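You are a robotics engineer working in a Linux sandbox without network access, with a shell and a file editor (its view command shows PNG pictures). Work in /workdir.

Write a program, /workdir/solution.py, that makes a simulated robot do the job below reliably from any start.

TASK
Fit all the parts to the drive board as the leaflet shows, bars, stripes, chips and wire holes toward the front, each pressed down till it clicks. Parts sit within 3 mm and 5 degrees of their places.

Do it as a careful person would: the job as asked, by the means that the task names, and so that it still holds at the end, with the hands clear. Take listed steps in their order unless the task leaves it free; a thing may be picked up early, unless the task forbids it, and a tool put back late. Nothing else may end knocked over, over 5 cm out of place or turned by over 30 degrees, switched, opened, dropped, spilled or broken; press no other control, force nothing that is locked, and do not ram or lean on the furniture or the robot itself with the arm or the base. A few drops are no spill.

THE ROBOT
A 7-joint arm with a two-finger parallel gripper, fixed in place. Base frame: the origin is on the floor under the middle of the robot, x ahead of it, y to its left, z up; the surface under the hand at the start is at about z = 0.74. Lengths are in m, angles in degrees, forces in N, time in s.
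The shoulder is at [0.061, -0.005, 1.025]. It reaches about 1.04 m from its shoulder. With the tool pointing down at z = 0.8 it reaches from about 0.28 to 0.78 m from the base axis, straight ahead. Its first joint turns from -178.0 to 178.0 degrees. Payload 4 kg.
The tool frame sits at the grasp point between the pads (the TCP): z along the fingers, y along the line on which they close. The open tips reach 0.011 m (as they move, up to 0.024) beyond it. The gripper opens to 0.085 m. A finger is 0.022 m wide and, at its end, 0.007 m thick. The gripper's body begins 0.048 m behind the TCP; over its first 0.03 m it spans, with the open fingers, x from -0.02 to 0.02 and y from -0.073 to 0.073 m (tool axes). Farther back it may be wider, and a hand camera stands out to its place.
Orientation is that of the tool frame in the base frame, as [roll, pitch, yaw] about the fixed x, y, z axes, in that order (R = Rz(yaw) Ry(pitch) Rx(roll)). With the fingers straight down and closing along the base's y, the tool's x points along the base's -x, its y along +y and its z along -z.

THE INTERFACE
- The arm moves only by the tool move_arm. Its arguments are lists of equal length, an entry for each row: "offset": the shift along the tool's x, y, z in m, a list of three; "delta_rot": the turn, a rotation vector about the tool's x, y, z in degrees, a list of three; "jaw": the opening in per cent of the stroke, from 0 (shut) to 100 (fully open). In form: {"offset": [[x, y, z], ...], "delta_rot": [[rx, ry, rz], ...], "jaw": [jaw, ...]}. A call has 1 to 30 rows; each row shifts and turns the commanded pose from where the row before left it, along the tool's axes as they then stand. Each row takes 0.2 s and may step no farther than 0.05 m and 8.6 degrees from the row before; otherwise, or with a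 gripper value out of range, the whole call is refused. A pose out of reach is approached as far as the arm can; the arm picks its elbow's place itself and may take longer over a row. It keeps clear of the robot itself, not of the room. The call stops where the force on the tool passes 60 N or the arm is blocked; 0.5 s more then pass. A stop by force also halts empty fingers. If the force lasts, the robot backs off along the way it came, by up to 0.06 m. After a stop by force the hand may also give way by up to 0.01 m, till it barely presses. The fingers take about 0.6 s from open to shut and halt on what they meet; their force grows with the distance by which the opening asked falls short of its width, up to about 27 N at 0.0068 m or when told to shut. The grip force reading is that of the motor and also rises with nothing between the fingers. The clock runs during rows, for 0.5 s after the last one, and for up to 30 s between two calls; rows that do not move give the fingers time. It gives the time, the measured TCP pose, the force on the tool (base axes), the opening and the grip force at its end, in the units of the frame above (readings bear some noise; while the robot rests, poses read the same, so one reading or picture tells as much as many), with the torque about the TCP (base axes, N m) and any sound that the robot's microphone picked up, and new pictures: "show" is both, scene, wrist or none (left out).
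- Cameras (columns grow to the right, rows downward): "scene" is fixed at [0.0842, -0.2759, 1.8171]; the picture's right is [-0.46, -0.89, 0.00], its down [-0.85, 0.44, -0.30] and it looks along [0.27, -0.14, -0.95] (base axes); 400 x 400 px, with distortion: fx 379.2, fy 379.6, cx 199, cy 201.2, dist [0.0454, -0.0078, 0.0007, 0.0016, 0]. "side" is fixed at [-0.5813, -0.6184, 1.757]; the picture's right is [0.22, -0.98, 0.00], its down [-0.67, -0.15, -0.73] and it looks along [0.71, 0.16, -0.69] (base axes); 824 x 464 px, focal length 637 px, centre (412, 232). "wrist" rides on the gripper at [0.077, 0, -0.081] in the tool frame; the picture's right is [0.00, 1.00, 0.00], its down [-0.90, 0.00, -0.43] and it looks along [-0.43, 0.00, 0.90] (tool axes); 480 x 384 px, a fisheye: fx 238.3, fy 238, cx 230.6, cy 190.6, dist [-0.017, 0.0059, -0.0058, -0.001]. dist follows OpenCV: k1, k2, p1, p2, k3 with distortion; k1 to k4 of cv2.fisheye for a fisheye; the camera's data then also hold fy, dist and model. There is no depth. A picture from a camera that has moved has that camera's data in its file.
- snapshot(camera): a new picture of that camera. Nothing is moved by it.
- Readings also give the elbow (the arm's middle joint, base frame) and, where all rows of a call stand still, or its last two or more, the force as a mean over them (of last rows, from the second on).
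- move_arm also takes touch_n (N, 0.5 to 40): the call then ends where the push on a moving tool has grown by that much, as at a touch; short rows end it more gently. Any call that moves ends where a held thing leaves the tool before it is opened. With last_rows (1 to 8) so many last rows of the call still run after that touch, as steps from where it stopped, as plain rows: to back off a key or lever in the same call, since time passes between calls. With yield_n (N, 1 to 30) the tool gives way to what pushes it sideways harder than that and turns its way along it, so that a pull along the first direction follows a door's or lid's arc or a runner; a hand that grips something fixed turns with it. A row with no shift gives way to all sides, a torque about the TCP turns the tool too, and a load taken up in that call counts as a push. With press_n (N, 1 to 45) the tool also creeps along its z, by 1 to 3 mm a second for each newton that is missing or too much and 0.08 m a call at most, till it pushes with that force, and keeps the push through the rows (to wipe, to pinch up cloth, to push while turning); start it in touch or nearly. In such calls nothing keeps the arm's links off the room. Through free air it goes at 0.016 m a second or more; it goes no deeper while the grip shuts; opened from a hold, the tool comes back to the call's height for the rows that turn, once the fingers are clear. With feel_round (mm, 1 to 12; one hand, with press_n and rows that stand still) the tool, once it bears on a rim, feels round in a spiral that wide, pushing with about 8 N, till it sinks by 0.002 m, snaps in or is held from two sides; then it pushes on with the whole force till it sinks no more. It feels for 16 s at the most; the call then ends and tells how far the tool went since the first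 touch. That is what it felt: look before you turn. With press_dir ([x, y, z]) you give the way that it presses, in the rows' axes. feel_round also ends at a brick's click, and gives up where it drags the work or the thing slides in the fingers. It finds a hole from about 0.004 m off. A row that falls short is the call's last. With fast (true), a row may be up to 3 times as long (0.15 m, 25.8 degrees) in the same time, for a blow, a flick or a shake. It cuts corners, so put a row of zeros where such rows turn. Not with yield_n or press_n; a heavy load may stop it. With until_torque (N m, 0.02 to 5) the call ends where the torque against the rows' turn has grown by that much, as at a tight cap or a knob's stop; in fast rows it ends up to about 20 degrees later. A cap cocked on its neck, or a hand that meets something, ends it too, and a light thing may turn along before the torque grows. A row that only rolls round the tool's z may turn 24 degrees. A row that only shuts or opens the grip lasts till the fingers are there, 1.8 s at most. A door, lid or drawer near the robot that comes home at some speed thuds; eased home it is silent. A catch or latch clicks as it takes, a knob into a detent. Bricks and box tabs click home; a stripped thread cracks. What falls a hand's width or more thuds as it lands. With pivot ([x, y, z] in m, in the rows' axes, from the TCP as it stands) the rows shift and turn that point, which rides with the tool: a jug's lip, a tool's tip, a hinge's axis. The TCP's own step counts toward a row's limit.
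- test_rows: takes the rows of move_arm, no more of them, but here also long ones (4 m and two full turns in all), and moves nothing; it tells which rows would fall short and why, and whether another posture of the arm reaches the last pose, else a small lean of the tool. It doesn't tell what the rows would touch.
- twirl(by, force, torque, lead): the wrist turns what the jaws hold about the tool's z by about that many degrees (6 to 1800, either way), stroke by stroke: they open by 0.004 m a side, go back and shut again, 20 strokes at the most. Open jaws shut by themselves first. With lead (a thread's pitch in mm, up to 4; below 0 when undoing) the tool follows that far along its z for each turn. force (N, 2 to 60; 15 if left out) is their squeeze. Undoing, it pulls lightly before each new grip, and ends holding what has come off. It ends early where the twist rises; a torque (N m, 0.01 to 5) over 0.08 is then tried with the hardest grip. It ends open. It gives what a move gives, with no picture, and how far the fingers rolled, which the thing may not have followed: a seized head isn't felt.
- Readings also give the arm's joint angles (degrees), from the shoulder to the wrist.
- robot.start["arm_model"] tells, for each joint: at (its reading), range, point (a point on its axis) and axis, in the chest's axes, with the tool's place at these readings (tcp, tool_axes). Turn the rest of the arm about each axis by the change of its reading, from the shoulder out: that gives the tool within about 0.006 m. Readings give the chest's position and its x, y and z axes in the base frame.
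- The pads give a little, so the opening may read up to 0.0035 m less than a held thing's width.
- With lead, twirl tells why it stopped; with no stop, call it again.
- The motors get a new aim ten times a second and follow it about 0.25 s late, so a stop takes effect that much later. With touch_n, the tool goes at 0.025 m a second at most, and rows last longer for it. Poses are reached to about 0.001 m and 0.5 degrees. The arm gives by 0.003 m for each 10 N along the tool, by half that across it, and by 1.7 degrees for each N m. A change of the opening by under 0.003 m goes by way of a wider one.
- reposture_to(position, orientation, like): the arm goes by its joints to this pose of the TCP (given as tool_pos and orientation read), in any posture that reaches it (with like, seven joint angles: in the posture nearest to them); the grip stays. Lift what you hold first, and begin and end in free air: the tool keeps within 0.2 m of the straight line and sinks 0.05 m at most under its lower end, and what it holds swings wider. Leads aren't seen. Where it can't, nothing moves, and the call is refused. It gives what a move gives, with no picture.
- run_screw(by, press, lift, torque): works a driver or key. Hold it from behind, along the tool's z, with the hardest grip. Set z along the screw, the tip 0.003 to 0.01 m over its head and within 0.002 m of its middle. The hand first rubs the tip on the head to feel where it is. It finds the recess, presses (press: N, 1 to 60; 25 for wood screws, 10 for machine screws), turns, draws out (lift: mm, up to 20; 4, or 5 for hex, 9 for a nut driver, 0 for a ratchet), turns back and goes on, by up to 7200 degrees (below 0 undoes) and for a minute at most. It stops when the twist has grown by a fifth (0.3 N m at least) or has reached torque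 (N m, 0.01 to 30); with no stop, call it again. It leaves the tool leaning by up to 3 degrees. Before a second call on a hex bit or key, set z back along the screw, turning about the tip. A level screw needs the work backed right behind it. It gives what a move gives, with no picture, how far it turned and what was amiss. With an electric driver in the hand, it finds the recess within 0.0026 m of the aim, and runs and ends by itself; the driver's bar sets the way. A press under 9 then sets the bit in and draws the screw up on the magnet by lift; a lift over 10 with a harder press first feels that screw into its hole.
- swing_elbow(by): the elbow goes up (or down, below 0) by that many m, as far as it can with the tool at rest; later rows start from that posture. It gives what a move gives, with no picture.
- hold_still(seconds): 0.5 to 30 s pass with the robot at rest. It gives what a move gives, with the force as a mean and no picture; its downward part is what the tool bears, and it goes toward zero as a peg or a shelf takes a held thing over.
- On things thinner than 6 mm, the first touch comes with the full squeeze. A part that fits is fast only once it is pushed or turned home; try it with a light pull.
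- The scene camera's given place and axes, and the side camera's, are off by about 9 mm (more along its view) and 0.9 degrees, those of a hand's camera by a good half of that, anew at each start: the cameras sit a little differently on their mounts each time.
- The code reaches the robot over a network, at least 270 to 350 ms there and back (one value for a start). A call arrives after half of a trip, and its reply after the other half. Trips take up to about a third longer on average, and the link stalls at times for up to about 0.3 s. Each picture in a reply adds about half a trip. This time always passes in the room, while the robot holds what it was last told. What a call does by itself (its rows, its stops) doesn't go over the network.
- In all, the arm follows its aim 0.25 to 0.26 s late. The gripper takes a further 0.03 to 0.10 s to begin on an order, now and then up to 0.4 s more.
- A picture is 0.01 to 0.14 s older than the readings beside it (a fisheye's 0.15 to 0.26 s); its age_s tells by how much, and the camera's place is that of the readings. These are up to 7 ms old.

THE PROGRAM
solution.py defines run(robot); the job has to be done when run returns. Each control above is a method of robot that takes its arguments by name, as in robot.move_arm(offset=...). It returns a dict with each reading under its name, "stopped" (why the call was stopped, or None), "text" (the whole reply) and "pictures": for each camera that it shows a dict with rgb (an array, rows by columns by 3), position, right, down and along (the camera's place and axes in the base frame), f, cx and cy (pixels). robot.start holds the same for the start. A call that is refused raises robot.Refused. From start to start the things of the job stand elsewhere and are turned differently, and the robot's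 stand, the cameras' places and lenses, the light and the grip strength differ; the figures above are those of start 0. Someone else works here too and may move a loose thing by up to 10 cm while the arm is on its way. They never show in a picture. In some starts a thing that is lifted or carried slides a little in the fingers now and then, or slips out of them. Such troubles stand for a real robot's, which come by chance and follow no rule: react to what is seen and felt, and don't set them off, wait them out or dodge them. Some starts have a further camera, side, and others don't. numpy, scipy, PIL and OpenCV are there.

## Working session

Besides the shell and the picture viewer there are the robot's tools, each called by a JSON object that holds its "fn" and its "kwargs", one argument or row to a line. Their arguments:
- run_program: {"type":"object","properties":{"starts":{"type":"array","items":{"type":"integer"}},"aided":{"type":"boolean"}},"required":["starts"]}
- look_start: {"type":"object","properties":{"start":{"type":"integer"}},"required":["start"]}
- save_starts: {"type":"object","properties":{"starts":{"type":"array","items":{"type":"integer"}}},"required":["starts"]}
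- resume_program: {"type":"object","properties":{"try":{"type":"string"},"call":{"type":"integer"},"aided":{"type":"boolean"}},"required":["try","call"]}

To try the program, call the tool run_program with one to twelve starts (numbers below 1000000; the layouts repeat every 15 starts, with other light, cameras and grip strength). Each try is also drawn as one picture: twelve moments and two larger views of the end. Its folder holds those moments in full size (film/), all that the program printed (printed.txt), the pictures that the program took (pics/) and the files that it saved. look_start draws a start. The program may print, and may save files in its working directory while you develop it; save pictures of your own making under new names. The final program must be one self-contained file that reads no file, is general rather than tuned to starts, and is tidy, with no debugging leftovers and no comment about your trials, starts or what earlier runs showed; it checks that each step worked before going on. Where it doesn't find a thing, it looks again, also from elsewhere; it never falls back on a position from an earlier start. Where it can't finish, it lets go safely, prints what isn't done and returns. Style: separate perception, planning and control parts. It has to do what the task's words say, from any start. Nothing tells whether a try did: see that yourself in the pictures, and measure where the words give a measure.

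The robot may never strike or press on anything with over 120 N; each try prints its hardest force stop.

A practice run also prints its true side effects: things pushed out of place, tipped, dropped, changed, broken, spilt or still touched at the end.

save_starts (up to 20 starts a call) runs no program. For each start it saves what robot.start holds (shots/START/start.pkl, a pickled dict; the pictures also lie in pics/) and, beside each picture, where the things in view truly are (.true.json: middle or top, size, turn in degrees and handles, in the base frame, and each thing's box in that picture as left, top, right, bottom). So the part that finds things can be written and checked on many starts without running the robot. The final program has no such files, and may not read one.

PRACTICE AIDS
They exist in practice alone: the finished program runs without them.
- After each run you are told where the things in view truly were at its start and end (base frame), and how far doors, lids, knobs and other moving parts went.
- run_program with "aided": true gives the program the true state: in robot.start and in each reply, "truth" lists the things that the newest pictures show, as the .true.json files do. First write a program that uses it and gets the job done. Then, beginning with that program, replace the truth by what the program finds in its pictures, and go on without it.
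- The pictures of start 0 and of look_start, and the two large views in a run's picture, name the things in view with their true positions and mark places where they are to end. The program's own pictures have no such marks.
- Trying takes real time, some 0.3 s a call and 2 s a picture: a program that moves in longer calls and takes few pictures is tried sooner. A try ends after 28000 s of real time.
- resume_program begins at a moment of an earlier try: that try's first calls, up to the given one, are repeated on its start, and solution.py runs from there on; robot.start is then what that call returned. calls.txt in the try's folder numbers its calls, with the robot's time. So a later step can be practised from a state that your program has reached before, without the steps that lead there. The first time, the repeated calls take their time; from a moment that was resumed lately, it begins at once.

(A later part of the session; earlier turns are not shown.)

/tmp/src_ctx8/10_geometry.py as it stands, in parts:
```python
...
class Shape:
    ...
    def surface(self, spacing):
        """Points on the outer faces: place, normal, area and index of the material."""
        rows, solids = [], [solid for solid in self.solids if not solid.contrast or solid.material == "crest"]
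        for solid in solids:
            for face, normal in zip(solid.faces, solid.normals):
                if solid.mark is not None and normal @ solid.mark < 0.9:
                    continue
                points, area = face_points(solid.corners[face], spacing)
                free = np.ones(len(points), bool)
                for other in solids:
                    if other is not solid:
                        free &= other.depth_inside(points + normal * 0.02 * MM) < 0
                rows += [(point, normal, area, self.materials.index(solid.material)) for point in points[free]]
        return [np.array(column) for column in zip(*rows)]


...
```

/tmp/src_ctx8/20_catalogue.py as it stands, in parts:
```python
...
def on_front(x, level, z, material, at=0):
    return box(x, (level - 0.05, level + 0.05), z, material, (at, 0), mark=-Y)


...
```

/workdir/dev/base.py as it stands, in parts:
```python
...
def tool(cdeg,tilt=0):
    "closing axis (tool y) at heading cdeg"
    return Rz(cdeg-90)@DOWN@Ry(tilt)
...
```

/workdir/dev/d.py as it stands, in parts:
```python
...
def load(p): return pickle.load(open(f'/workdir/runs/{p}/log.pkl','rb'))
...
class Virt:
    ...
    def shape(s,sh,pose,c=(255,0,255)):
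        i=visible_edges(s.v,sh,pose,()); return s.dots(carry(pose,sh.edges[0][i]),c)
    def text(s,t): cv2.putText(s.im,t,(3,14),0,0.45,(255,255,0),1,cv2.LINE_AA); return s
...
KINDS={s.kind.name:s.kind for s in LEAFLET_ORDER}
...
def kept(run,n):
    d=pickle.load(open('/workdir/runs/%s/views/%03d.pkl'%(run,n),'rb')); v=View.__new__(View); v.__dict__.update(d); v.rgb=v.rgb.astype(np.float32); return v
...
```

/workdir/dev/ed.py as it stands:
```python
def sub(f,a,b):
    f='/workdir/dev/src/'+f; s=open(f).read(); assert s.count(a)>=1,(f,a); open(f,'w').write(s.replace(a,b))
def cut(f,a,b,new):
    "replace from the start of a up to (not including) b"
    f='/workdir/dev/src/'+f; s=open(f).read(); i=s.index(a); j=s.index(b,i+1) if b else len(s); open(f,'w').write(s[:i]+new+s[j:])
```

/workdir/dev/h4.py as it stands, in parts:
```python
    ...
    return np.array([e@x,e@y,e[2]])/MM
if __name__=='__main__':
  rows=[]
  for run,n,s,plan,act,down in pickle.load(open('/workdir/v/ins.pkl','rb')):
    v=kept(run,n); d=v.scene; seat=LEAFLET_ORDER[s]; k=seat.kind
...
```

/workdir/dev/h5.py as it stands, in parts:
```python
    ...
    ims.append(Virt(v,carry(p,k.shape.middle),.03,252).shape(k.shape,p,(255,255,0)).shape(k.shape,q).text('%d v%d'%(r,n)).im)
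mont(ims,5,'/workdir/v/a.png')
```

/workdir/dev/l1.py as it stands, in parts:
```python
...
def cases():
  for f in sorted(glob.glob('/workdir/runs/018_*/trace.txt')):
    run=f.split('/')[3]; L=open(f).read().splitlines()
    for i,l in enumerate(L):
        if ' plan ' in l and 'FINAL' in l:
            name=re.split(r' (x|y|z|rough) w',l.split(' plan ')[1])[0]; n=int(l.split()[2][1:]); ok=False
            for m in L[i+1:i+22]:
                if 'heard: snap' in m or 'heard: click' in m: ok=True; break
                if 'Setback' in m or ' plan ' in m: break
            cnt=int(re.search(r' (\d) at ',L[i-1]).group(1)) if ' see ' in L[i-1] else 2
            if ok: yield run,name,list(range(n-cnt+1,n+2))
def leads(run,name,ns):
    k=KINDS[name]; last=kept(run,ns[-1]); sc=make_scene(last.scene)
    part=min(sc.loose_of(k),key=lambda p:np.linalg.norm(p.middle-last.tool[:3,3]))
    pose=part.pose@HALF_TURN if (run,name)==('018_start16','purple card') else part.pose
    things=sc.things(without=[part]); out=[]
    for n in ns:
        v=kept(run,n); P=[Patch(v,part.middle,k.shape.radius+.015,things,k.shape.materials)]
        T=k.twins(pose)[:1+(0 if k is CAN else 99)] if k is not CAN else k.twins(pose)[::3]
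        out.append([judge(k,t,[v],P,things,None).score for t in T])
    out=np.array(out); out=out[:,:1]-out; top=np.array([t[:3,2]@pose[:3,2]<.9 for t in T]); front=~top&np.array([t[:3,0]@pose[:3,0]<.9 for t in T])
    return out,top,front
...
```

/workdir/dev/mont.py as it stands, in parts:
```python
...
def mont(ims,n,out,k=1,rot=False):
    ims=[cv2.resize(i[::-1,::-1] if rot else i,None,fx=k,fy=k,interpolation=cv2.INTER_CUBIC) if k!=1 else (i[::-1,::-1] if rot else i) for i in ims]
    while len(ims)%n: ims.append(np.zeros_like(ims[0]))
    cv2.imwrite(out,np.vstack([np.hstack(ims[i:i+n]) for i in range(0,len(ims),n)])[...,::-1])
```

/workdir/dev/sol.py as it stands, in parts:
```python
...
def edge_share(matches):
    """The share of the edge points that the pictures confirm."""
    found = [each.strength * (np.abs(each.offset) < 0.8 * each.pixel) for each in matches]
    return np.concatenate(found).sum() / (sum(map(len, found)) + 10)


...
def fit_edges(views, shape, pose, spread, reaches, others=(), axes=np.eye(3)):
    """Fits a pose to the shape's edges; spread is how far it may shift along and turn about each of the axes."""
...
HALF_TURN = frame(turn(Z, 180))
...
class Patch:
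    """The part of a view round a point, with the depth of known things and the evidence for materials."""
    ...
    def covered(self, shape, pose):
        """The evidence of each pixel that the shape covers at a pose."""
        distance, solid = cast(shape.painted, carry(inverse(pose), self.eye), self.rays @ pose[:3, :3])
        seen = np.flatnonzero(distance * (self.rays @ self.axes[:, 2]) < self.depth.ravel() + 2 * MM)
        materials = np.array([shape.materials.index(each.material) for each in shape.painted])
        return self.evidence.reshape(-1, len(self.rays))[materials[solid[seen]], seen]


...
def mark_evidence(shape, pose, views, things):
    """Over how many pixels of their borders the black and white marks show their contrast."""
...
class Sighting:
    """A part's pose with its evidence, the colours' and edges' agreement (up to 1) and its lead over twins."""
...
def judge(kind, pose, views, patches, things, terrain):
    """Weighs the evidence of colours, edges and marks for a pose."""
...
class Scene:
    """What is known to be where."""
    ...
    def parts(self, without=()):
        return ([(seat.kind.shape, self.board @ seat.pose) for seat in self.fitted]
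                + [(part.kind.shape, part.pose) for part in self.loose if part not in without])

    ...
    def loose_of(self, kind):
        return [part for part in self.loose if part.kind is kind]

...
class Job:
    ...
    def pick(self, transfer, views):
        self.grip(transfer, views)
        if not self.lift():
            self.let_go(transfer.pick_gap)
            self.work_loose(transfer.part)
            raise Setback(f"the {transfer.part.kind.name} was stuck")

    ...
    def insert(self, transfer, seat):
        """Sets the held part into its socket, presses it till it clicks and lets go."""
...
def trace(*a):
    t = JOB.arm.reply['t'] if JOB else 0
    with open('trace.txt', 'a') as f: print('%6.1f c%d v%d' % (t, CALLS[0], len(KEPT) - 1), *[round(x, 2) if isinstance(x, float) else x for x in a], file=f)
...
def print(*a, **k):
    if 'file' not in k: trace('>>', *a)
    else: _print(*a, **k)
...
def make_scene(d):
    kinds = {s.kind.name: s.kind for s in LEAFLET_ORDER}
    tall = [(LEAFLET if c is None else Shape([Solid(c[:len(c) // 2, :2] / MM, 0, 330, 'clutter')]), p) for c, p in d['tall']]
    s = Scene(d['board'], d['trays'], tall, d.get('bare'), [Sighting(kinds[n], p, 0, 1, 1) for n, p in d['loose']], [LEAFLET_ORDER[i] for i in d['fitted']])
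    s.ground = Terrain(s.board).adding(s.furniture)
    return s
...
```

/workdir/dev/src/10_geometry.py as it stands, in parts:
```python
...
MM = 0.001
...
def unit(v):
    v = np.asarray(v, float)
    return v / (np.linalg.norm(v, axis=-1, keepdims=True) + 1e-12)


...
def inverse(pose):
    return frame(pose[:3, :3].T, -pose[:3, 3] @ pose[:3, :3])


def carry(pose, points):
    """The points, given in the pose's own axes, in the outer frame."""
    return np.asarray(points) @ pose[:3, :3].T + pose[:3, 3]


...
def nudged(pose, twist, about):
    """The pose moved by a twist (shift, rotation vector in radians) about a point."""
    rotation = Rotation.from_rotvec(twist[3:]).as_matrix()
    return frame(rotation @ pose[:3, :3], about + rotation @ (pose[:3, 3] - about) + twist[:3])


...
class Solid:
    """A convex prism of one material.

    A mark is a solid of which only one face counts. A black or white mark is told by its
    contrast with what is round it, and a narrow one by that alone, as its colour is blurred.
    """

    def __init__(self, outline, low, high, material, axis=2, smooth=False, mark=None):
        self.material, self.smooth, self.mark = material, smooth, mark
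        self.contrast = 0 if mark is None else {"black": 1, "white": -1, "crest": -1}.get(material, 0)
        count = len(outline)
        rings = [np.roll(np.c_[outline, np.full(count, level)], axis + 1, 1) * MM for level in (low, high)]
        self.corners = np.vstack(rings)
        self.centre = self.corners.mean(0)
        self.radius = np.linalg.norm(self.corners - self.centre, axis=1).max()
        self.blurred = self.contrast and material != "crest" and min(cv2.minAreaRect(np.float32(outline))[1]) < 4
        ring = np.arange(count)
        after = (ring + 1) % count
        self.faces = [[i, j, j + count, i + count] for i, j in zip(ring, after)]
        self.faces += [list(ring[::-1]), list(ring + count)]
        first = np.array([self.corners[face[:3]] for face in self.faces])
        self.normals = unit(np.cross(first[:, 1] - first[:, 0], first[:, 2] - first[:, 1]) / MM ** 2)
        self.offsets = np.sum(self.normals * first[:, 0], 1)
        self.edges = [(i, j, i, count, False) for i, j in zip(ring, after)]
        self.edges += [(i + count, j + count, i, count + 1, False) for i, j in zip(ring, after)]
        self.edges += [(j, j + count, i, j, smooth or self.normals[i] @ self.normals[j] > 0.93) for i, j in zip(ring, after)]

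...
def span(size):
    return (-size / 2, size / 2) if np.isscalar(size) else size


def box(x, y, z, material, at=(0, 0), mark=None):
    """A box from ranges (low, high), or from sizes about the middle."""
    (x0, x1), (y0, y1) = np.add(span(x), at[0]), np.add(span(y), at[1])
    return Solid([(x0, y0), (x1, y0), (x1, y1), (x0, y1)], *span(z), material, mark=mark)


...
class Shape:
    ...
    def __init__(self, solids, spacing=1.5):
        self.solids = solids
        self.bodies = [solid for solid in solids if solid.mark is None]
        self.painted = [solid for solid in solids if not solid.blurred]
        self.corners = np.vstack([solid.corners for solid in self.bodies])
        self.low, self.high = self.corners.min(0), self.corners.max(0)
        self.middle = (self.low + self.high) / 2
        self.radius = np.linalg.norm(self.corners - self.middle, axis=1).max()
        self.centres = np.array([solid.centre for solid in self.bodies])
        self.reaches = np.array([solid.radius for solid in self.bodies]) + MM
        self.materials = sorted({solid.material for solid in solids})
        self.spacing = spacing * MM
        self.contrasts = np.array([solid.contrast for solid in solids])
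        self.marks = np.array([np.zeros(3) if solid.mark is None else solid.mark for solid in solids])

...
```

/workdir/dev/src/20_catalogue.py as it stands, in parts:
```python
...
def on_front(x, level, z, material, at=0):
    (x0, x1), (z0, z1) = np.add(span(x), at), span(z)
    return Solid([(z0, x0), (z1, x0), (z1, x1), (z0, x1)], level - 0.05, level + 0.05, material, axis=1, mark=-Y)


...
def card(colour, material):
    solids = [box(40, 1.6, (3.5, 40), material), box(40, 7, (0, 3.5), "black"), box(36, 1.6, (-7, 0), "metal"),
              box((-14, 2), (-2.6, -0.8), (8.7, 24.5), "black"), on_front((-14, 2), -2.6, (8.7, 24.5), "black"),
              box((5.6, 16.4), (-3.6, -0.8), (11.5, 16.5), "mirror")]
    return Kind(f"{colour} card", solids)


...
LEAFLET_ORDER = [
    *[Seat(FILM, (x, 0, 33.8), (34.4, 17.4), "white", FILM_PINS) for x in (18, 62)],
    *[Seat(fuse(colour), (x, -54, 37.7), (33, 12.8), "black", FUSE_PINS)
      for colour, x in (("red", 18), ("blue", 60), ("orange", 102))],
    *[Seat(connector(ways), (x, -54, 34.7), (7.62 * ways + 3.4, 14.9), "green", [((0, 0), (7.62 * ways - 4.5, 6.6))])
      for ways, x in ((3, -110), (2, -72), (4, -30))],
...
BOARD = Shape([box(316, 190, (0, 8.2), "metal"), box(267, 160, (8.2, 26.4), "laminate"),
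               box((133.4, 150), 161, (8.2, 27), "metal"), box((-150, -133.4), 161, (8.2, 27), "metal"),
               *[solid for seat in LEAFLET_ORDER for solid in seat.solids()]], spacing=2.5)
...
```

```bash
cd /workdir; python3 - <<'E'
import sys; sys.path.insert(0,'dev')
from ed import *
sub('10_geometry.py','''    A mark is a solid of which only one face counts. A black or white mark is told by its
    contrast with what is round it, and a narrow one by that alone, as its colour is blurred.
''','''    A mark is a solid of which only one face counts. A black or white mark is told by
    its contrast with what is round it rather than by its colour.
''')
sub('10_geometry.py','''        self.blurred = self.contrast and material != "crest" and min(cv2.minAreaRect(np.float32(outline))[1]) < 4
''','')
sub('10_geometry.py','''if not solid.blurred]''','''if not solid.contrast or solid.material == "crest"]''')
sub('20_catalogue.py','''    (x0, x1), (z0, z1) = np.add(span(x), at), span(z)
    return Solid([(z0, x0), (z1, x0), (z1, x1), (z0, x1)], level - 0.05, level + 0.05, material, axis=1, mark=-Y)''','''    return box(x, (level - 0.05, level + 0.05), z, material, (at, 0), mark=-Y)''')
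E
cd dev; export OMP_NUM_THREADS=1; cat > l2.py <<'E'
from l1 import *
ims=[]
for run,name,ns in cases():
    if 'card' not in name: continue
    k=KINDS[name]; last=kept(run,ns[-1]); sc=make_scene(last.scene)
    part=min(sc.loose_of(k),key=lambda p:np.linalg.norm(p.middle-last.tool[:3,3]))
    pose=part.pose@HALF_TURN if (run,name)==('018_start16','purple card') else part.pose
    things=sc.things(without=[part])
    for n in ns[:-1]:
        v=kept(run,n); P=[Patch(v,part.middle,k.shape.radius+.015,things,k.shape.materials)]
        T=[pose,pose@HALF_TURN]
        c=[P[0].covered(k.shape,t).sum() for t in T]; m=[6*mark_evidence(k.shape,t,[v],things) for t in T]; s=[judge(k,t,[v],P,things,None).score for t in T]
        w=Virt(v,part.middle,.03,156); w.im=np.uint8(np.clip(w.im*1.5,0,255)); w.text('%s:%d'%(run[9:],n)); cv2.putText(w.im,'%d %d %d'%(c[0]-c[1],m[0]-m[1],s[0]-s[1]-c[0]+c[1]-m[0]+m[1]),(3,150),0,.42,(255,255,0),1,cv2.LINE_AA); ims.append(w.im)
mont(ims,8,'/workdir/v/a.png')
E
python3 l2.py 2>&1 | tail -3
```

```text
(no output)
```

View /workdir/v/a.png

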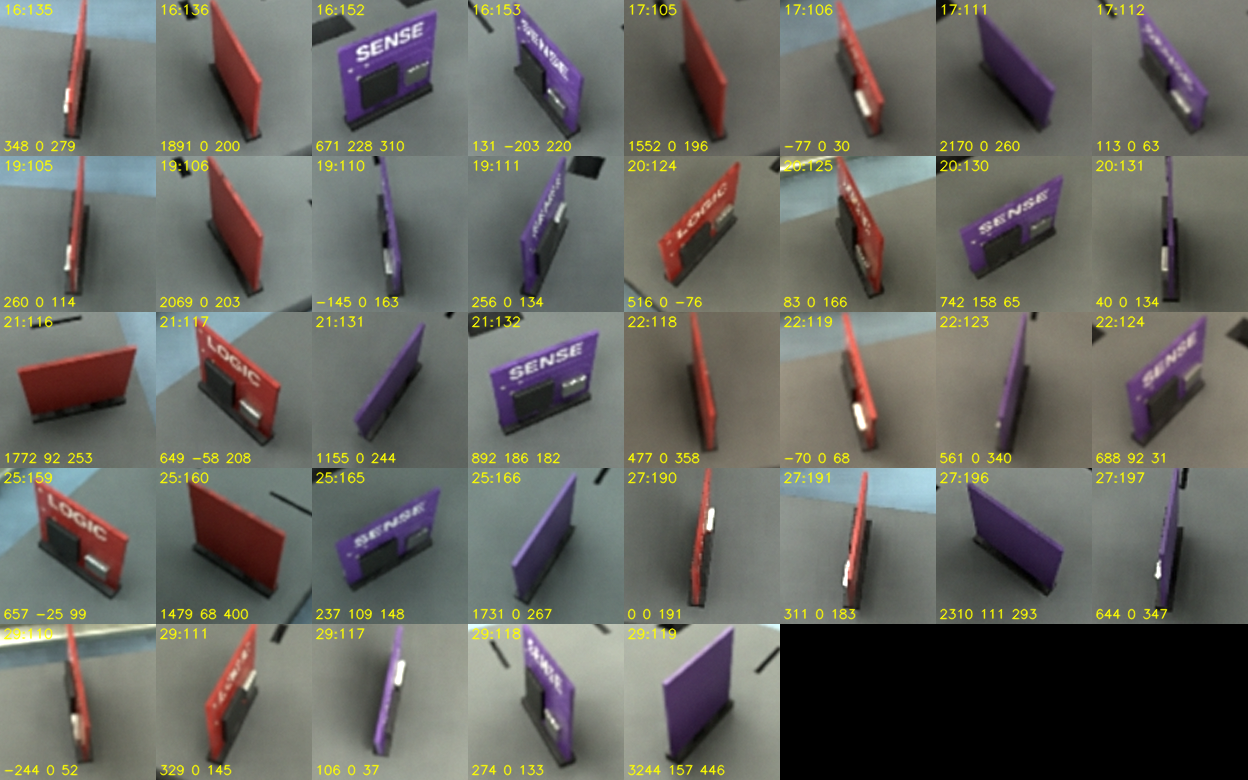

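```bash
cd /workdir; python3 - <<'E'
import sys; sys.path.insert(0,'dev')
from ed import *
sub('20_catalogue.py',''' on_front((-14, 2), -2.6, (8.7, 24.5), "black"),
              box((5.6''',''' box((5.6''')
E
cd dev; export OMP_NUM_THREADS=1; cat > h6.py <<'E'
from h4 import *
# all candidate in-hand fits with their scores, for every held view
def cands(v,k,expected,things):
    shape,closing=k.shape,v.tool[:3,1]; middle=carry(expected,shape.middle)
    across=unit(np.cross(closing,middle-v.eye)); axes=np.stack([across,closing,np.cross(across,closing)],1)
    P=[Patch(v,middle,shape.radius+.015,things,shape.materials)]; out=[]
    for shift in range(-9,10,3):
      for angle in (0,-6,6,-12,12,-20,20):
       for deep in ((0,-3,3) if angle==0 else (0,)):
        pose=nudged(expected,np.r_[shift*MM*across+deep*MM*axes[:,2],np.radians(angle)*closing],middle)
        pose,found=fit_edges([v],shape,pose,(1.5*MM,MM,0.2*MM,0.003,0.006,0.003),(4,2.5,1.5),things,axes)
        s=judge(k,pose,[v],P,things,None)
        out.append(dict(shift=shift,angle=angle,deep=deep,moved=(carry(pose,shape.middle)-middle)@axes/MM,score=s.score,colour=s.colour,edges=edge_share(found),pose=pose))
    return out
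if __name__=='__main__':
  INS={(r,n):(s,act) for r,n,s,plan,act,down in pickle.load(open('/workdir/v/ins.pkl','rb'))}
  rows=[]; part=int(sys.argv[1])
  for f in sorted(glob.glob('/workdir/runs/018_*/trace.txt'))[part::2]:
    run=f.split('/')[3]
    for l in open(f):
      if ' plan ' in l: plan=l.split(' plan ')[1].split(' gaps')[0]
      if ' held0' in l:
        n=int(l.split()[2][1:]); v=kept(run,n); d=v.scene; k=KINDS[d['load'][0]]; g0=d['load'][1]
        sc=Scene(d['board'],ground=1,loose=[Sighting(KINDS[a],b,0,1,1) for a,b in d['loose']],fitted=[LEAFLET_ORDER[i] for i in d['fitted']])
        C=cands(v,k,v.tool@g0,sc.things()); r0=None
        if (run,n) in INS:
            s,act=INS[run,n]; seat=LEAFLET_ORDER[s]; things=[*sc.parts(),(k.shape,v.tool@g0)]
            board=fit_edges([v],BOARD,sc.board,(MM,MM,0.2*MM,0.001,0.001,0.003),(3,2,1.5),things)[0]
            y=act[:3,1]; x=unit(np.cross(y,Z))*np.sign(np.cross(y,Z)@act[:3,0])
            res=lambda g: np.array([x,y,Z])@((act@g)[:3,3]-(board@seat.pose)[:3,3])/MM
            r0=res(g0)
            for c in C: c['res']=res(inverse(v.tool)@c['pose'])
        rows.append((run[9:],n,plan,r0,C))
  pickle.dump(rows,open('/workdir/v/held%d.pkl'%part,'wb'))
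E
(python3 h6.py 0 2>&1 | tail -3) & sleep 2; python3 h6.py 1 2>&1 | tail -3; wait
cat > h7.py <<'E'
import pickle,numpy as np
np.set_printoptions(precision=2,suppress=True,linewidth=170)
rows=pickle.load(open('/workdir/v/held0.pkl','rb'))+pickle.load(open('/workdir/v/held1.pkl','rb'))
def ev(name,pick):
    R=np.array([pick(C)['res'] for _,_,_,r0,C in rows if r0 is not None]); print(name,'rms',np.sqrt((R**2).mean(0)),'>2.5:',(np.hypot(R[:,0],R[:,1])>2.5).sum(),'turned',sum(pick(r[4])['angle']!=0 for r in rows),'deep',sum(pick(r[4])['deep']!=0 for r in rows))
R=np.array([r[3] for r in rows if r[3] is not None]); print('prior',np.sqrt((R**2).mean(0)),(np.hypot(R[:,0],R[:,1])>2.5).sum())
ev('local',lambda C:[c for c in C if c['shift']==c['angle']==c['deep']==0][0])
ev('edges shift',lambda C:max([c for c in C if c['angle']==c['deep']==0],key=lambda c:c['edges']-abs(c['moved'][0])/50))
for a,b,e in ((0,1e4,1e4),(40,1e4,1e4),(100,1e4,1e4),(40,25,1e4),(40,60,1e4),(40,100,1e4),(40,1e4,0),(40,1e4,100),(40,1e4,200)):
    ev('score %d %d %d'%(a,b,e),lambda C:max(C,key=lambda c:c['score']-a*abs(c['moved'][0])-b*abs(c['angle'])-e*abs(c['deep'])))
for r in rows:
    C=r[4]; b=max([c for c in C if c['angle']==c['deep']==0],key=lambda c:c['score']-40*abs(c['moved'][0])); t=max([c for c in C if c['angle']],key=lambda c:c['score']-40*abs(c['moved'][0])-40*abs(c['angle']))
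    if t['score']-b['score']>40*abs(t['angle']) or abs(b['moved'][0])>2.6: print(*r[:3],'shift %.1f e%.2f %d'%(b['moved'][0],b['edges'],b['score']),b.get('res'),'| turn',t['angle'],'e%.2f gain %d'%(t['edges'],t['score']-b['score']),t.get('res'))
E
python3 h7.py | cut -c1-170
```

```text
prior [1.21 0.78 1.2 ] 8
local rms [0.96 0.48 1.27] >2.5: 4 turned 0 deep 0
edges shift rms [0.92 0.47 1.32] >2.5: 2 turned 0 deep 0
score 0 10000 10000 rms [1.33 0.47 1.46] >2.5: 7 turned 0 deep 0
score 40 10000 10000 rms [0.99 0.46 1.29] >2.5: 3 turned 0 deep 0
score 100 10000 10000 rms [0.97 0.47 1.28] >2.5: 4 turned 0 deep 0
score 40 25 10000 rms [1.2  0.46 1.42] >2.5: 6 turned 35 deep 0
score 40 60 10000 rms [1.19 0.46 1.4 ] >2.5: 5 turned 11 deep 0
score 40 100 10000 rms [1.   0.45 1.3 ] >2.5: 4 turned 6 deep 0
score 40 10000 0 rms [1.84 0.47 1.71] >2.5: 33 turned 0 deep 132
score 40 10000 100 rms [1.15 0.44 1.35] >2.5: 9 turned 0 deep 26
score 40 10000 200 rms [0.93 0.45 1.34] >2.5: 2 turned 0 deep 7
16 160 ring inductor y w11 lean 30>30 shift 1.7 e0.48 822 [ 1.38 -0.2   1.87] | turn -6 e0.56 gain 321 [-0.34 -0.25  1.87]
16 204 transformer x w42 lean 0>-0 shift 0.1 e0.61 13769 [-0.05 -0.05  1.97] | turn -6 e0.67 gain 401 [-0.65 -0.04  2.2 ]
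20 37 film capacitor x w32 lean 0>0 shift -0.8 e0.55 5889 None | turn 6 e0.80 gain 242 None
22 31 film capacitor x w32 lean 60>-30 shift 0.8 e0.58 4771 [-0.64 -0.13 -0.14] | turn 6 e0.61 gain 242 [ 0.11 -0.37  0.31]
22 96 relay x w22 lean -23>-23 shift -2.4 e0.36 4853 None | turn 6 e0.48 gain 426 None
27 183 relay y w22 lean 60>-30 shift -2.6 e0.56 1256 [-1.66  0.26  0.21] | turn -6 e0.45 gain -98 [-2.82  0.23  1.01]
27 210 power module x w36 lean 36>-15 shift 2.8 e0.31 3262 [4.38 1.42 2.17] | turn 6 e0.58 gain 906 [4.02 1.41 3.36]
27 225 heat sink x w41 lean 0>0 shift 0.5 e0.43 9204 None | turn -6 e0.47 gain 822 None
17 38 red fuse x w28 lean 60>-30 shift 0.8 e0.60 1800 [-0.73 -0.56  0.01] | turn -6 e0.76 gain 379 [-1.33 -0.55  0.32]
17 91 relay x w22 lean 22>22 shift -0.6 e0.34 4714 None | turn -6 e0.39 gain 361 None
17 98 relay x w22 lean -45>45 shift 0.5 e0.53 3111 None | turn 6 e0.51 gain 317 None
17 132 heat sink x w41 lean 8>7 shift 0.1 e0.52 13828 None | turn -6 e0.47 gain 1408 None
19 99 relay x w22 lean -47>45 shift -1.5 e0.64 2797 None | turn 6 e0.65 gain 442 None
21 134 purple card y w2 lean 0>-0 shift 2.7 e0.52 922 [ 2.3   0.02 -1.04] | turn -6 e0.56 gain 31 [-1.09 -0.04  0.08]
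21 139 ring inductor x w32 lean 8>6 shift 5.7 e0.38 1793 None | turn -6 e0.37 gain 133 None
21 174 transformer x w42 lean 0>-0 shift 0.8 e0.62 15869 [ 0.03 -0.13  2.29] | turn -6 e0.65 gain 651 [-0.57 -0.22  2.63]
29 24 film capacitor x w32 lean -22>-23 shift -1.5 e0.43 6152 None | turn 6 e0.42 gain 827 None
29 48 blue fuse x w28 lean 60>-30 shift 0.0 e0.54 2107 None | turn -6 e0.66 gain 271 None
29 52 blue fuse x w28 lean -0>0 shift 0.9 e0.75 6099 None | turn -6 e0.80 gain 317 None
29 56 blue fuse x w28 lean 60>-30 shift -1.0 e0.49 1759 [-0.39  0.44  0.51] | turn -6 e0.66 gain 325 [-1.11  0.44  0.81]
29 103 relay x w22 lean -30>60 shift 0.4 e0.48 3445 None | turn 6 e0.66 gain 281 None
29 135 power module y w24 lean -0>-0 shift -1.3 e0.60 4777 [-0.07  0.8   0.56] | turn -6 e0.31 gain 768 [-8.24  1.38  6.66]
29 146 round capacitor x w24 lean -0>0 shift -2.7 e0.29 5634 [-1.1  -1.18  1.2 ] | turn -6 e0.40 gain 1473 [-2.73 -0.36  1.24]
```

```bash
cd /workdir
show(){ awk -v a=$2 -v b=$3 '{v=substr($3,2)+0; if (v>=a && v<=b) print}' runs/018_start$1/trace.txt | grep -v "held0\|board seen\| press \|sound heard: snap" | sed -E 's/front inf//; s/ +/ /g; s/\[.the tool went.*//' | cut -c1-135; echo; }
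show 20 17 20 | grep -v " see "; show 20 31 32| grep -v " see "; show 21 69 86 | grep -v " see "; show 16 192 200; show 27 186 187
```

```text
 153.7 c78 v17 grasp False [ 0.2 -0.8 0.9][0. 0.3 0.1] [1.1 0.2 0.4]
 155.3 c79 v17 closed 15.4 15.0 [0.2 0.1 0.4] 29.5
 158.2 c81 v17 lifted 15.4 [ 0.2 0.1 -0.4] []
 165.7 c84 v17 lost stopped in row 23: the held thing left the tool; the commanded pose is now the measured one [0.5 0.1 0.8] 0.0
 184.7 c97 v20 parts 19 of 19 sought ['film capacitor']
 184.7 c97 v20 >> Setback: the film capacitor slipped out of the fingers.

 329.9 c175 v32 parts 18 of 18 sought ['film capacitor']
 329.9 c175 v32 >> Setback: the film capacitor slipped out of the fingers.

 817.3 c462 v69 grasp False [-0.4 -1.3 0.6][0.1 0.3 0.1] [ 0.1 0.1 -0.2]
 819.1 c463 v69 closed 15.1 15.0 [ 0.2 -0.1 0.3] 20.5
 821.9 c465 v69 lifted 15.1 [-0.2 0. 0.2] []
 826.5 c468 v69 lost stopped in row 11: the held thing left the tool; the commanded pose is now the measured one [ 0.4 -0.3 0.8] 0.0
 845.3 c481 v72 parts 13 of 13 sought ['2-way connector', 'relay']
 845.3 c481 v72 >> Setback: the 2-way connector slipped out of the fingers.
 872.0 c493 v75 plan 2-way connector x w17 lean -7>-8 gaps 2.5 6.0 cost 9.6 
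 887.1 c502 v76 grasp True [ 0.4 -0.5 -3.8][0.4 0. 0.1] [-0.1 0.9 0.6]
 907.3 c516 v79 parts 13 of 13 sought []
 907.3 c516 v79 >> Setback: a finger touched something on the way to the 2-way connector.
 921.2 c524 v81 plan 2-way connector x w17 lean 8>7 gaps 2.5 6.0 cost 9.9 
 938.5 c533 v82 grasp True [ 0.4 0.6 -3.5][ 0.2 -0.1 -0.2] [-0.4 0.7 1.1]
 958.8 c547 v85 parts 12 of 13 sought ['purple card']
 958.8 c547 v85 >> Setback: a finger touched something on the way to the 2-way connector.

2190.2 c1185 v192 held 0.66 [ 0.1 -0.2 -0.4][-0.1 -0.4 -0.2]
2196.2 c1188 v192 down True [-0.4 -0. 9.3][-0.1 -0.1 0.1] [-0.3 -0.3 -1.4] False
2213.7 c1189 v192 pressed [-0.5 0.3 9.3] [-1. 0. 6.1] False 
2224.7 c1199 v193 held 0.64 [-0. -0.1 -0.3][-0. -0.2 -0.1]
2230.6 c1202 v193 down True [-0.4 0.4 9.5][-0.1 0.2 -0. ] [-0.3 0.2 -2.5] False
2238.8 c1203 v193 pressed 3: it sank and bears again, or is h [-2.4 0.6 9.6] [-1.2 0.8 6.3] False 
2241.3 c1205 v193 >> Setback: the transformer does not go into its socket.
2252.7 c1211 v193 put True [0.3 0.2 2.2] [-0.2 -0.4 -0.9]
2263.7 c1219 v194 see transformer 1 at [-294. -195. 23.] tilt 1 col 0.64 edge 0.84 top 15286 front 81 moved [1.5 0.2 2.1][ 0.8 0.1 -0.5
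2269.5 c1223 v195 see transformer 2 at [-294. -194. 20.] tilt 0 flat col 0.73 edge 0.61 top 23795 front 954 moved [ 0.4 -0.4 -3.6][-0.8
2269.5 c1223 v195 plan transformer x w42 lean -0>-0 gaps 6.0 6.0 cost 0.7 FINAL
2276.9 c1228 v196 see transformer 3 at [-294. -195. 20.] tilt 0 flat col 0.72 edge 0.64 top 33897 front 23 moved [-0.1 0. 0.2][ 0. 0. -
2276.9 c1228 v196 >> Setback: the transformer lies otherwise than it seemed.
2284.3 c1233 v197 see transformer 1 at [-294. -195. 23.] tilt 1 col 0.66 edge 0.84 top 15601 front 31 moved [-0.2 0.3 3.6][ -0.2 1. -17
2290.1 c1237 v198 see transformer 2 at [-294. -194. 20.] tilt 0 flat col 0.74 edge 0.61 top 23875 front 792 moved [ 0.4 -0.3 -3.7][-0.6
2290.1 c1237 v198 plan transformer x w42 lean -0>-0 gaps 6.0 6.0 cost 0.7 FINAL
2297.6 c1242 v199 see transformer 3 at [-294. -194. 20.] tilt 0 flat col 0.74 edge 0.67 top 34685 front 902 moved [-0. 0.1 0.2][ 0. 0. 
2297.6 c1242 v199 >> Setback: the transformer lies otherwise than it seemed.
2304.7 c1247 v200 see transformer 1 at [-294. -194. 19.] tilt 0 flat col 0.64 edge 0.55 top 14845 front 407 moved [ 0.3 -0.6 -0.5][ 0. 

2556.0 c1406 v186 see red card 2 at [234. 46. 34.] tilt 0 flat col 0.47 edge 0.69 top 11173 front 2758 moved [ 0. -0.6 -0.1][ 0. -0. -0
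2556.0 c1406 v186 plan red card y w2 lean -0>0 gaps 6.0 6.0 cost 1.0 FINAL
2562.2 c1409 v186 >> Setback: the arm was stopped on its way (stopped in row 11: the held thing left the tool; the commanded pose is no
2567.4 c1413 v186 lag [-1.7 1.6 11.3][ 0.3 -0.7 0.7] [ -5.5 39.8 15.5 97.3 -19.3 34.8 17.6]
2571.4 c1415 v187 see red card 1 at [225. 47. 37.] tilt 26 col 0.63 edge 0.74 top 4974 front 3346 moved [1.4 9.4 3. ][-12.1 -22.9 -23.1
2578.2 c1418 v187 lag [ -0.2 -0. -13.2][-0.2 0.6 -0.7] [-0.1 51.5 6. 76.4 17.9 57.9 69.4]
```

```bash
cd /workdir; show(){ awk -v a=$2 -v b=$3 '{v=substr($3,2)+0; if (v>=a && v<=b) print}' runs/018_start$1/trace.txt | grep -v "held0\|board seen\| press \|sound heard: snap" | sed -E 's/front inf//; s/ +/ /g; s/\[.the tool went.*//' | cut -c1-135; echo; }
show 27 212 233; show 21 152 160; show 29 112 116
```

```text
2856.8 c1576 v212 see heat sink 1 at [282. 170. 20.] tilt 90 flat col 0.70 edge 0.75 top 1523 moved [-0.5 -0.6 -0.2][-0. 0. -0.1]
2863.0 c1580 v213 see heat sink 2 at [282. 170. 21.] tilt 90 flat col 0.56 edge 0.60 top 3034 moved [ 0.1 -0. 0.1][ 0. -0. 0.]
2863.0 c1580 v213 plan heat sink y w29 lean 8>7 gaps 6.0 6.0 cost 5.6 
2873.2 c1585 v214 see heat sink 3 at [282. 170. 21.] tilt 89 col 0.62 edge 0.65 top 5653 moved [0. 0.1 0.1][-0.1 -0.7 -0.1]
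2880.0 c1589 v214 grasp False [0.3 0.5 0.3][-0.1 0.3 -0.1] [ 0.5 -0.6 0.7]
2881.7 c1590 v214 closed 28.7 29.0 [ 0.1 -0. 0.2] 34.5
2884.6 c1592 v214 lifted 28.7 [ 0. 0.1 -0.1] []
2890.5 c1595 v214 lost stopped in row 17: the held thing left the tool; the commanded pose is now the measured one [0.6 0.2 0.8] 0.1
2909.6 c1608 v217 parts 4 of 4 sought ['heat sink', 'transformer']
2909.6 c1608 v217 >> Setback: the heat sink slipped out of the fingers.
2922.2 c1612 v218 see heat sink 1 at [26. 67. 52.] tilt 95 col -0.27 edge 0.14 top 2288 moved [ 6.7 -5.5 1.1][ 22. -40.7 -59.9]
2941.4 c1624 v221 parts 4 of 4 sought ['heat sink']
2941.4 c1624 v221 >> Setback: the heat sink is not where it was.
2950.1 c1628 v222 see heat sink 1 at [ 78. 119. 14.] tilt 0 flat col 0.96 edge 0.68 top 1856 moved [ 0.5 0.7 -0.8][-0. 0. 0.1]
2957.7 c1632 v223 see heat sink 2 at [ 79. 118. 15.] tilt 0 flat col 0.85 edge 0.62 top 502 moved [-0.1 -0.7 1. ][ 0. -0. -0.]
2957.7 c1632 v223 plan heat sink x w41 lean 0>0 gaps 6.0 6.0 cost 0.7 FINAL
2964.7 c1637 v224 see heat sink 3 at [ 79. 118. 15.] tilt 0 flat col 0.96 edge 0.55 top 1614 moved [-0.2 -0. 0. ][-0. 0. -0.1]
2976.2 c1641 v224 grasp False [-0.7 -0.2 0. ][ 0.3 0.1 -0.4] [ 0.2 -0.8 -0.5]
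2977.8 c1642 v224 closed 41.1 41.0 [-0.1 -0.1 -0.1] 34.4
2980.7 c1644 v224 lifted 41.1 [-0.3 -0.1 -0.3] []
2986.9 c1649 v225 held 0.43 [ 0.5 -0.5 0. ][-0.4 0.1 -0.1]
2994.0 c1652 v225 down True [0.2 0.8 6.3][ 0.1 0.3 -0.1] [ 0.3 -0.2 -0.2] False
3011.5 c1653 v225 pressed [ 0.6 -3.2 6.3] [-0.2 -0. 7.7] False 
3025.0 c1665 v226 held 0.46 [-0.2 -0.6 -0. ][-0.1 -0.1 -0.3]
3031.9 c1668 v226 down True [-0.7 -0.6 6.3][0.1 0.2 0. ] [-1. -1. 0.6] False
3049.4 c1669 v226 pressed [-7.3 2.5 6. ] [-0.2 -0.1 7.7] False 
3063.2 c1681 v227 held 0.47 [-0.6 -0.1 0.2][-0. 0. -0.1]
3070.4 c1684 v227 down True [0.6 0.2 6.3][-0.1 0.4 -0.1] [-1.1 -0.7 0. ] False
3087.9 c1685 v227 pressed [1.8 6.9 6.1] [-0.5 -0.2 7.6] False 
3095.0 c1691 v227 >> Setback: the heat sink does not go into its socket.
3106.1 c1697 v227 put True [1.5 0.9 1.4] [-0.4 -0.5 1.1]
3116.7 c1705 v228 see heat sink 1 at [-317. -259. 14.] tilt 0 flat col 1.09 edge 0.51 top 634 moved [-0.7 0.1 -1.4][-0.1 0.1 0.2]
3124.4 c1709 v229 see heat sink 2 at [-317. -259. 15.] tilt 90 flat col 0.92 edge 0.61 top 766 moved [ 0.2 -0.1 0.8][44.2 78.4 -0. ]
3124.4 c1709 v229 plan heat sink x w41 lean 60>-30 gaps 6.0 6.0 cost 2.6 FINAL
3137.7 c1715 v230 see heat sink 3 at [-317. -259. 15.] tilt 90 flat col 1.02 edge 0.64 top 570 moved [ 0.2 -0.1 0. ][-0. 0. -0.1]
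3145.1 c1719 v230 grasp False [0.7 0.8 0. ][0. 0. 0.2] [0.2 0. 0.3]
3146.8 c1720 v230 closed 40.9 41.0 [0.2 0. 0.1] 34.9
3149.7 c1722 v230 lifted 40.9 [ 0. 0.1 -0.1] []
3161.8 c1728 v231 held 0.60 [-0.5 1.1 -0.2][ 0.1 -0.4 -0.2]
3169.7 c1731 v231 down True [1. 1.2 6.1][-0.1 -0.1 -0.2] [-0.4 -0.3 1. ] False
3172.3 c1732 v231 pressed 3: it sank and bears again, or is h [ 0.1 -0.2 0.2] [-1.9 -1.7 7.4] True 
3178.0 c1735 v231 left [ 0.1 -0.1 -0.1] True
3179.0 c1736 v232 confirm at [101. 60. 61.] tilt 14 col 0.43 edge 0.42 top 2894 moved [4.7 1. 0. ][ 4.5 -13.7 -1.8]
3179.0 c1736 v232 ===== 16 round capacitor cpu 215 rss 292
3199.4 c1742 v233 see round capacitor 1 at [ 372. -138. 24.] tilt 0 flat col 0.48 edge 0.71 top 6054 front 838 moved [-0.4 0.9 -0.2][-0

1725.8 c984 v152 see heat sink 2 at [281. 129. 25.] tilt 29 col 0.81 edge 0.70 top 9218 moved [-0.1 -0.1 0.1][ 0. 0.2 -0. ]
1725.8 c984 v152 plan heat sink y w29 lean 27>45 gaps 6.0 6.0 cost 2.6 FINAL
1738.5 c989 v153 see heat sink 3 at [281. 129. 25.] tilt 29 col 0.91 edge 0.72 top 16382 moved [ 0. -0.1 -0.3][ 0.5 -0.1 -0.1]
1745.7 c993 v153 grasp False [ 0.5 -0. -1. ][-0. 0.1 0. ] [ 0.6 -0.6 -0.9]
1747.5 c994 v153 closed 28.6 29.0 [ 0.1 0.2 -0.1] 20.9
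1750.3 c996 v153 lifted 28.6 [ 0.1 -0.2 -0.1] []
1759.0 c1001 v154 held 0.68 [ 4.7 -0.7 -0.1][-0. 0.1 -0.4]
1765.7 c1004 v154 down True [ 0.6 -0.3 6.6][ 0.1 -0.3 -0. ] [-0.5 -0.2 0.3] False
1783.1 c1005 v154 pressed [0.5 1.1 1.7] [0.5 0.1 7.8] False 
1806.0 c1023 v154 left [0. 0.5 0.9] False
1806.0 c1023 v154 >> Setback: the heat sink has not clicked.
1813.0 c1028 v155 see heat sink 1 at [94. 55. 57.] tilt 7 col 0.42 edge 0.71 top 6210 moved [3.2 2.2 3.7][-3.8 1.5 -1. ]
1820.5 c1032 v156 see heat sink 2 at [93. 55. 63.] tilt 11 col 0.42 edge 0.70 top 14835 moved [0.3 1. 6.2][-1.9 4.6 1.3]
1820.5 c1032 v156 plan heat sink y w29 lean -11>0 gaps 6.0 6.0 cost 0.7 FINAL
1831.7 c1037 v157 see heat sink 3 at [93. 55. 62.] tilt 12 col 0.45 edge 0.75 top 18585 moved [-0.1 0.1 -0.4][-0.4 0.3 0. ]
1838.4 c1041 v157 grasp False [-0. -0.3 -0.8][-0.2 0.2 -0.1] [1. 0. 0.]
1840.0 c1042 v157 closed 29.0 29.0 [0.1 0.2 0.5] 20.7
1842.8 c1044 v157 lifted 29.0 [ 0. 0.2 -0.4] []
1848.3 c1049 v158 held 0.86 [0. 1.1 0.1][ 0. 0.3 -0.1]
1852.7 c1052 v158 down False [-0.4 -0.2 0.7][-0.1 0.1 -0. ] [ 0.6 -0.3 0.4] False
1855.0 c1053 v158 pressed 3: it sank and bears again, or is h [-0. -0.4 -0.4] [-1.1 0.9 9.1] True 
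1859.8 c1056 v158 left [-0.4 -0.2 -0.5] True
1860.8 c1057 v159 confirm at [103. 55. 60.] tilt 1 col 0.56 edge 0.91 top 9021 moved [-0.4 -0.4 -0.4][-0.3 0.5 -0.2]
1860.8 c1057 v159 ===== 16 round capacitor cpu 189 rss 274
1871.6 c1062 v160 see round capacitor 1 at [202. -99. 24.] tilt 0 flat col 0.54 edge 0.73 top 6635 front 804 moved [ 0.1 0.3 -0.4][-0. 

1430.2 c739 v112 see red card 3 at [208. 37. 35.] tilt 0 flat col 0.40 edge 0.61 top 13026 front 1873 moved [-0.1 0.1 0.1][ 0. -0. 0.1]
1437.2 c743 v112 grasp False [-0.3 -0.7 -0.7][-0.3 -0.2 0. ] [-0.1 0. -0.6]
1438.9 c744 v112 closed 1.6 2.0 [ 0.3 -0.1 -0.2] 22.2
1442.0 c746 v112 lifted 1.6 [-0. 0. 0.1] []
1448.8 c751 v113 held 0.45 [-2.4 0.7 0. ][0.1 6. 0. ]
1455.0 c754 v113 down True [0.3 0.8 7.5][ 0.1 -0.1 -0.2] [-0.2 -0.1 0.6] False
1472.5 c755 v113 pressed [-2.2 -2.3 3.7] [-0.3 -0.5 8.1] False 
1487.0 c767 v114 held 0.56 [ 0.2 0.2 -0. ][ 0.1 0.1 -0. ]
1493.0 c770 v114 down True [-0.3 0.1 7.1][0.1 0.1 0.1] [0.2 0.6 0.6] False
1510.5 c771 v114 pressed [-1.7 -2. 2.7] [-0.2 -1.1 8.1] False 
1528.3 c783 v114 left [-0.2 0.4 -0.2] True
1529.4 c784 v115 confirm at [115. 11. 54.] tilt 7 col 0.23 edge 0.57 top 2587 front 724 moved [-0.7 -6.9 3.3][ -1. -11.1 -178.1]
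1543.2 c790 v116 confirm at [109. 11. 54.] tilt 6 col 0.27 edge 0.47 top 8777 front 1493 moved [-1.4 -1.3 3.5][6.2 1.3 3.3]
1543.2 c790 v116 ===== 12 purple card cpu 167 rss 281
```

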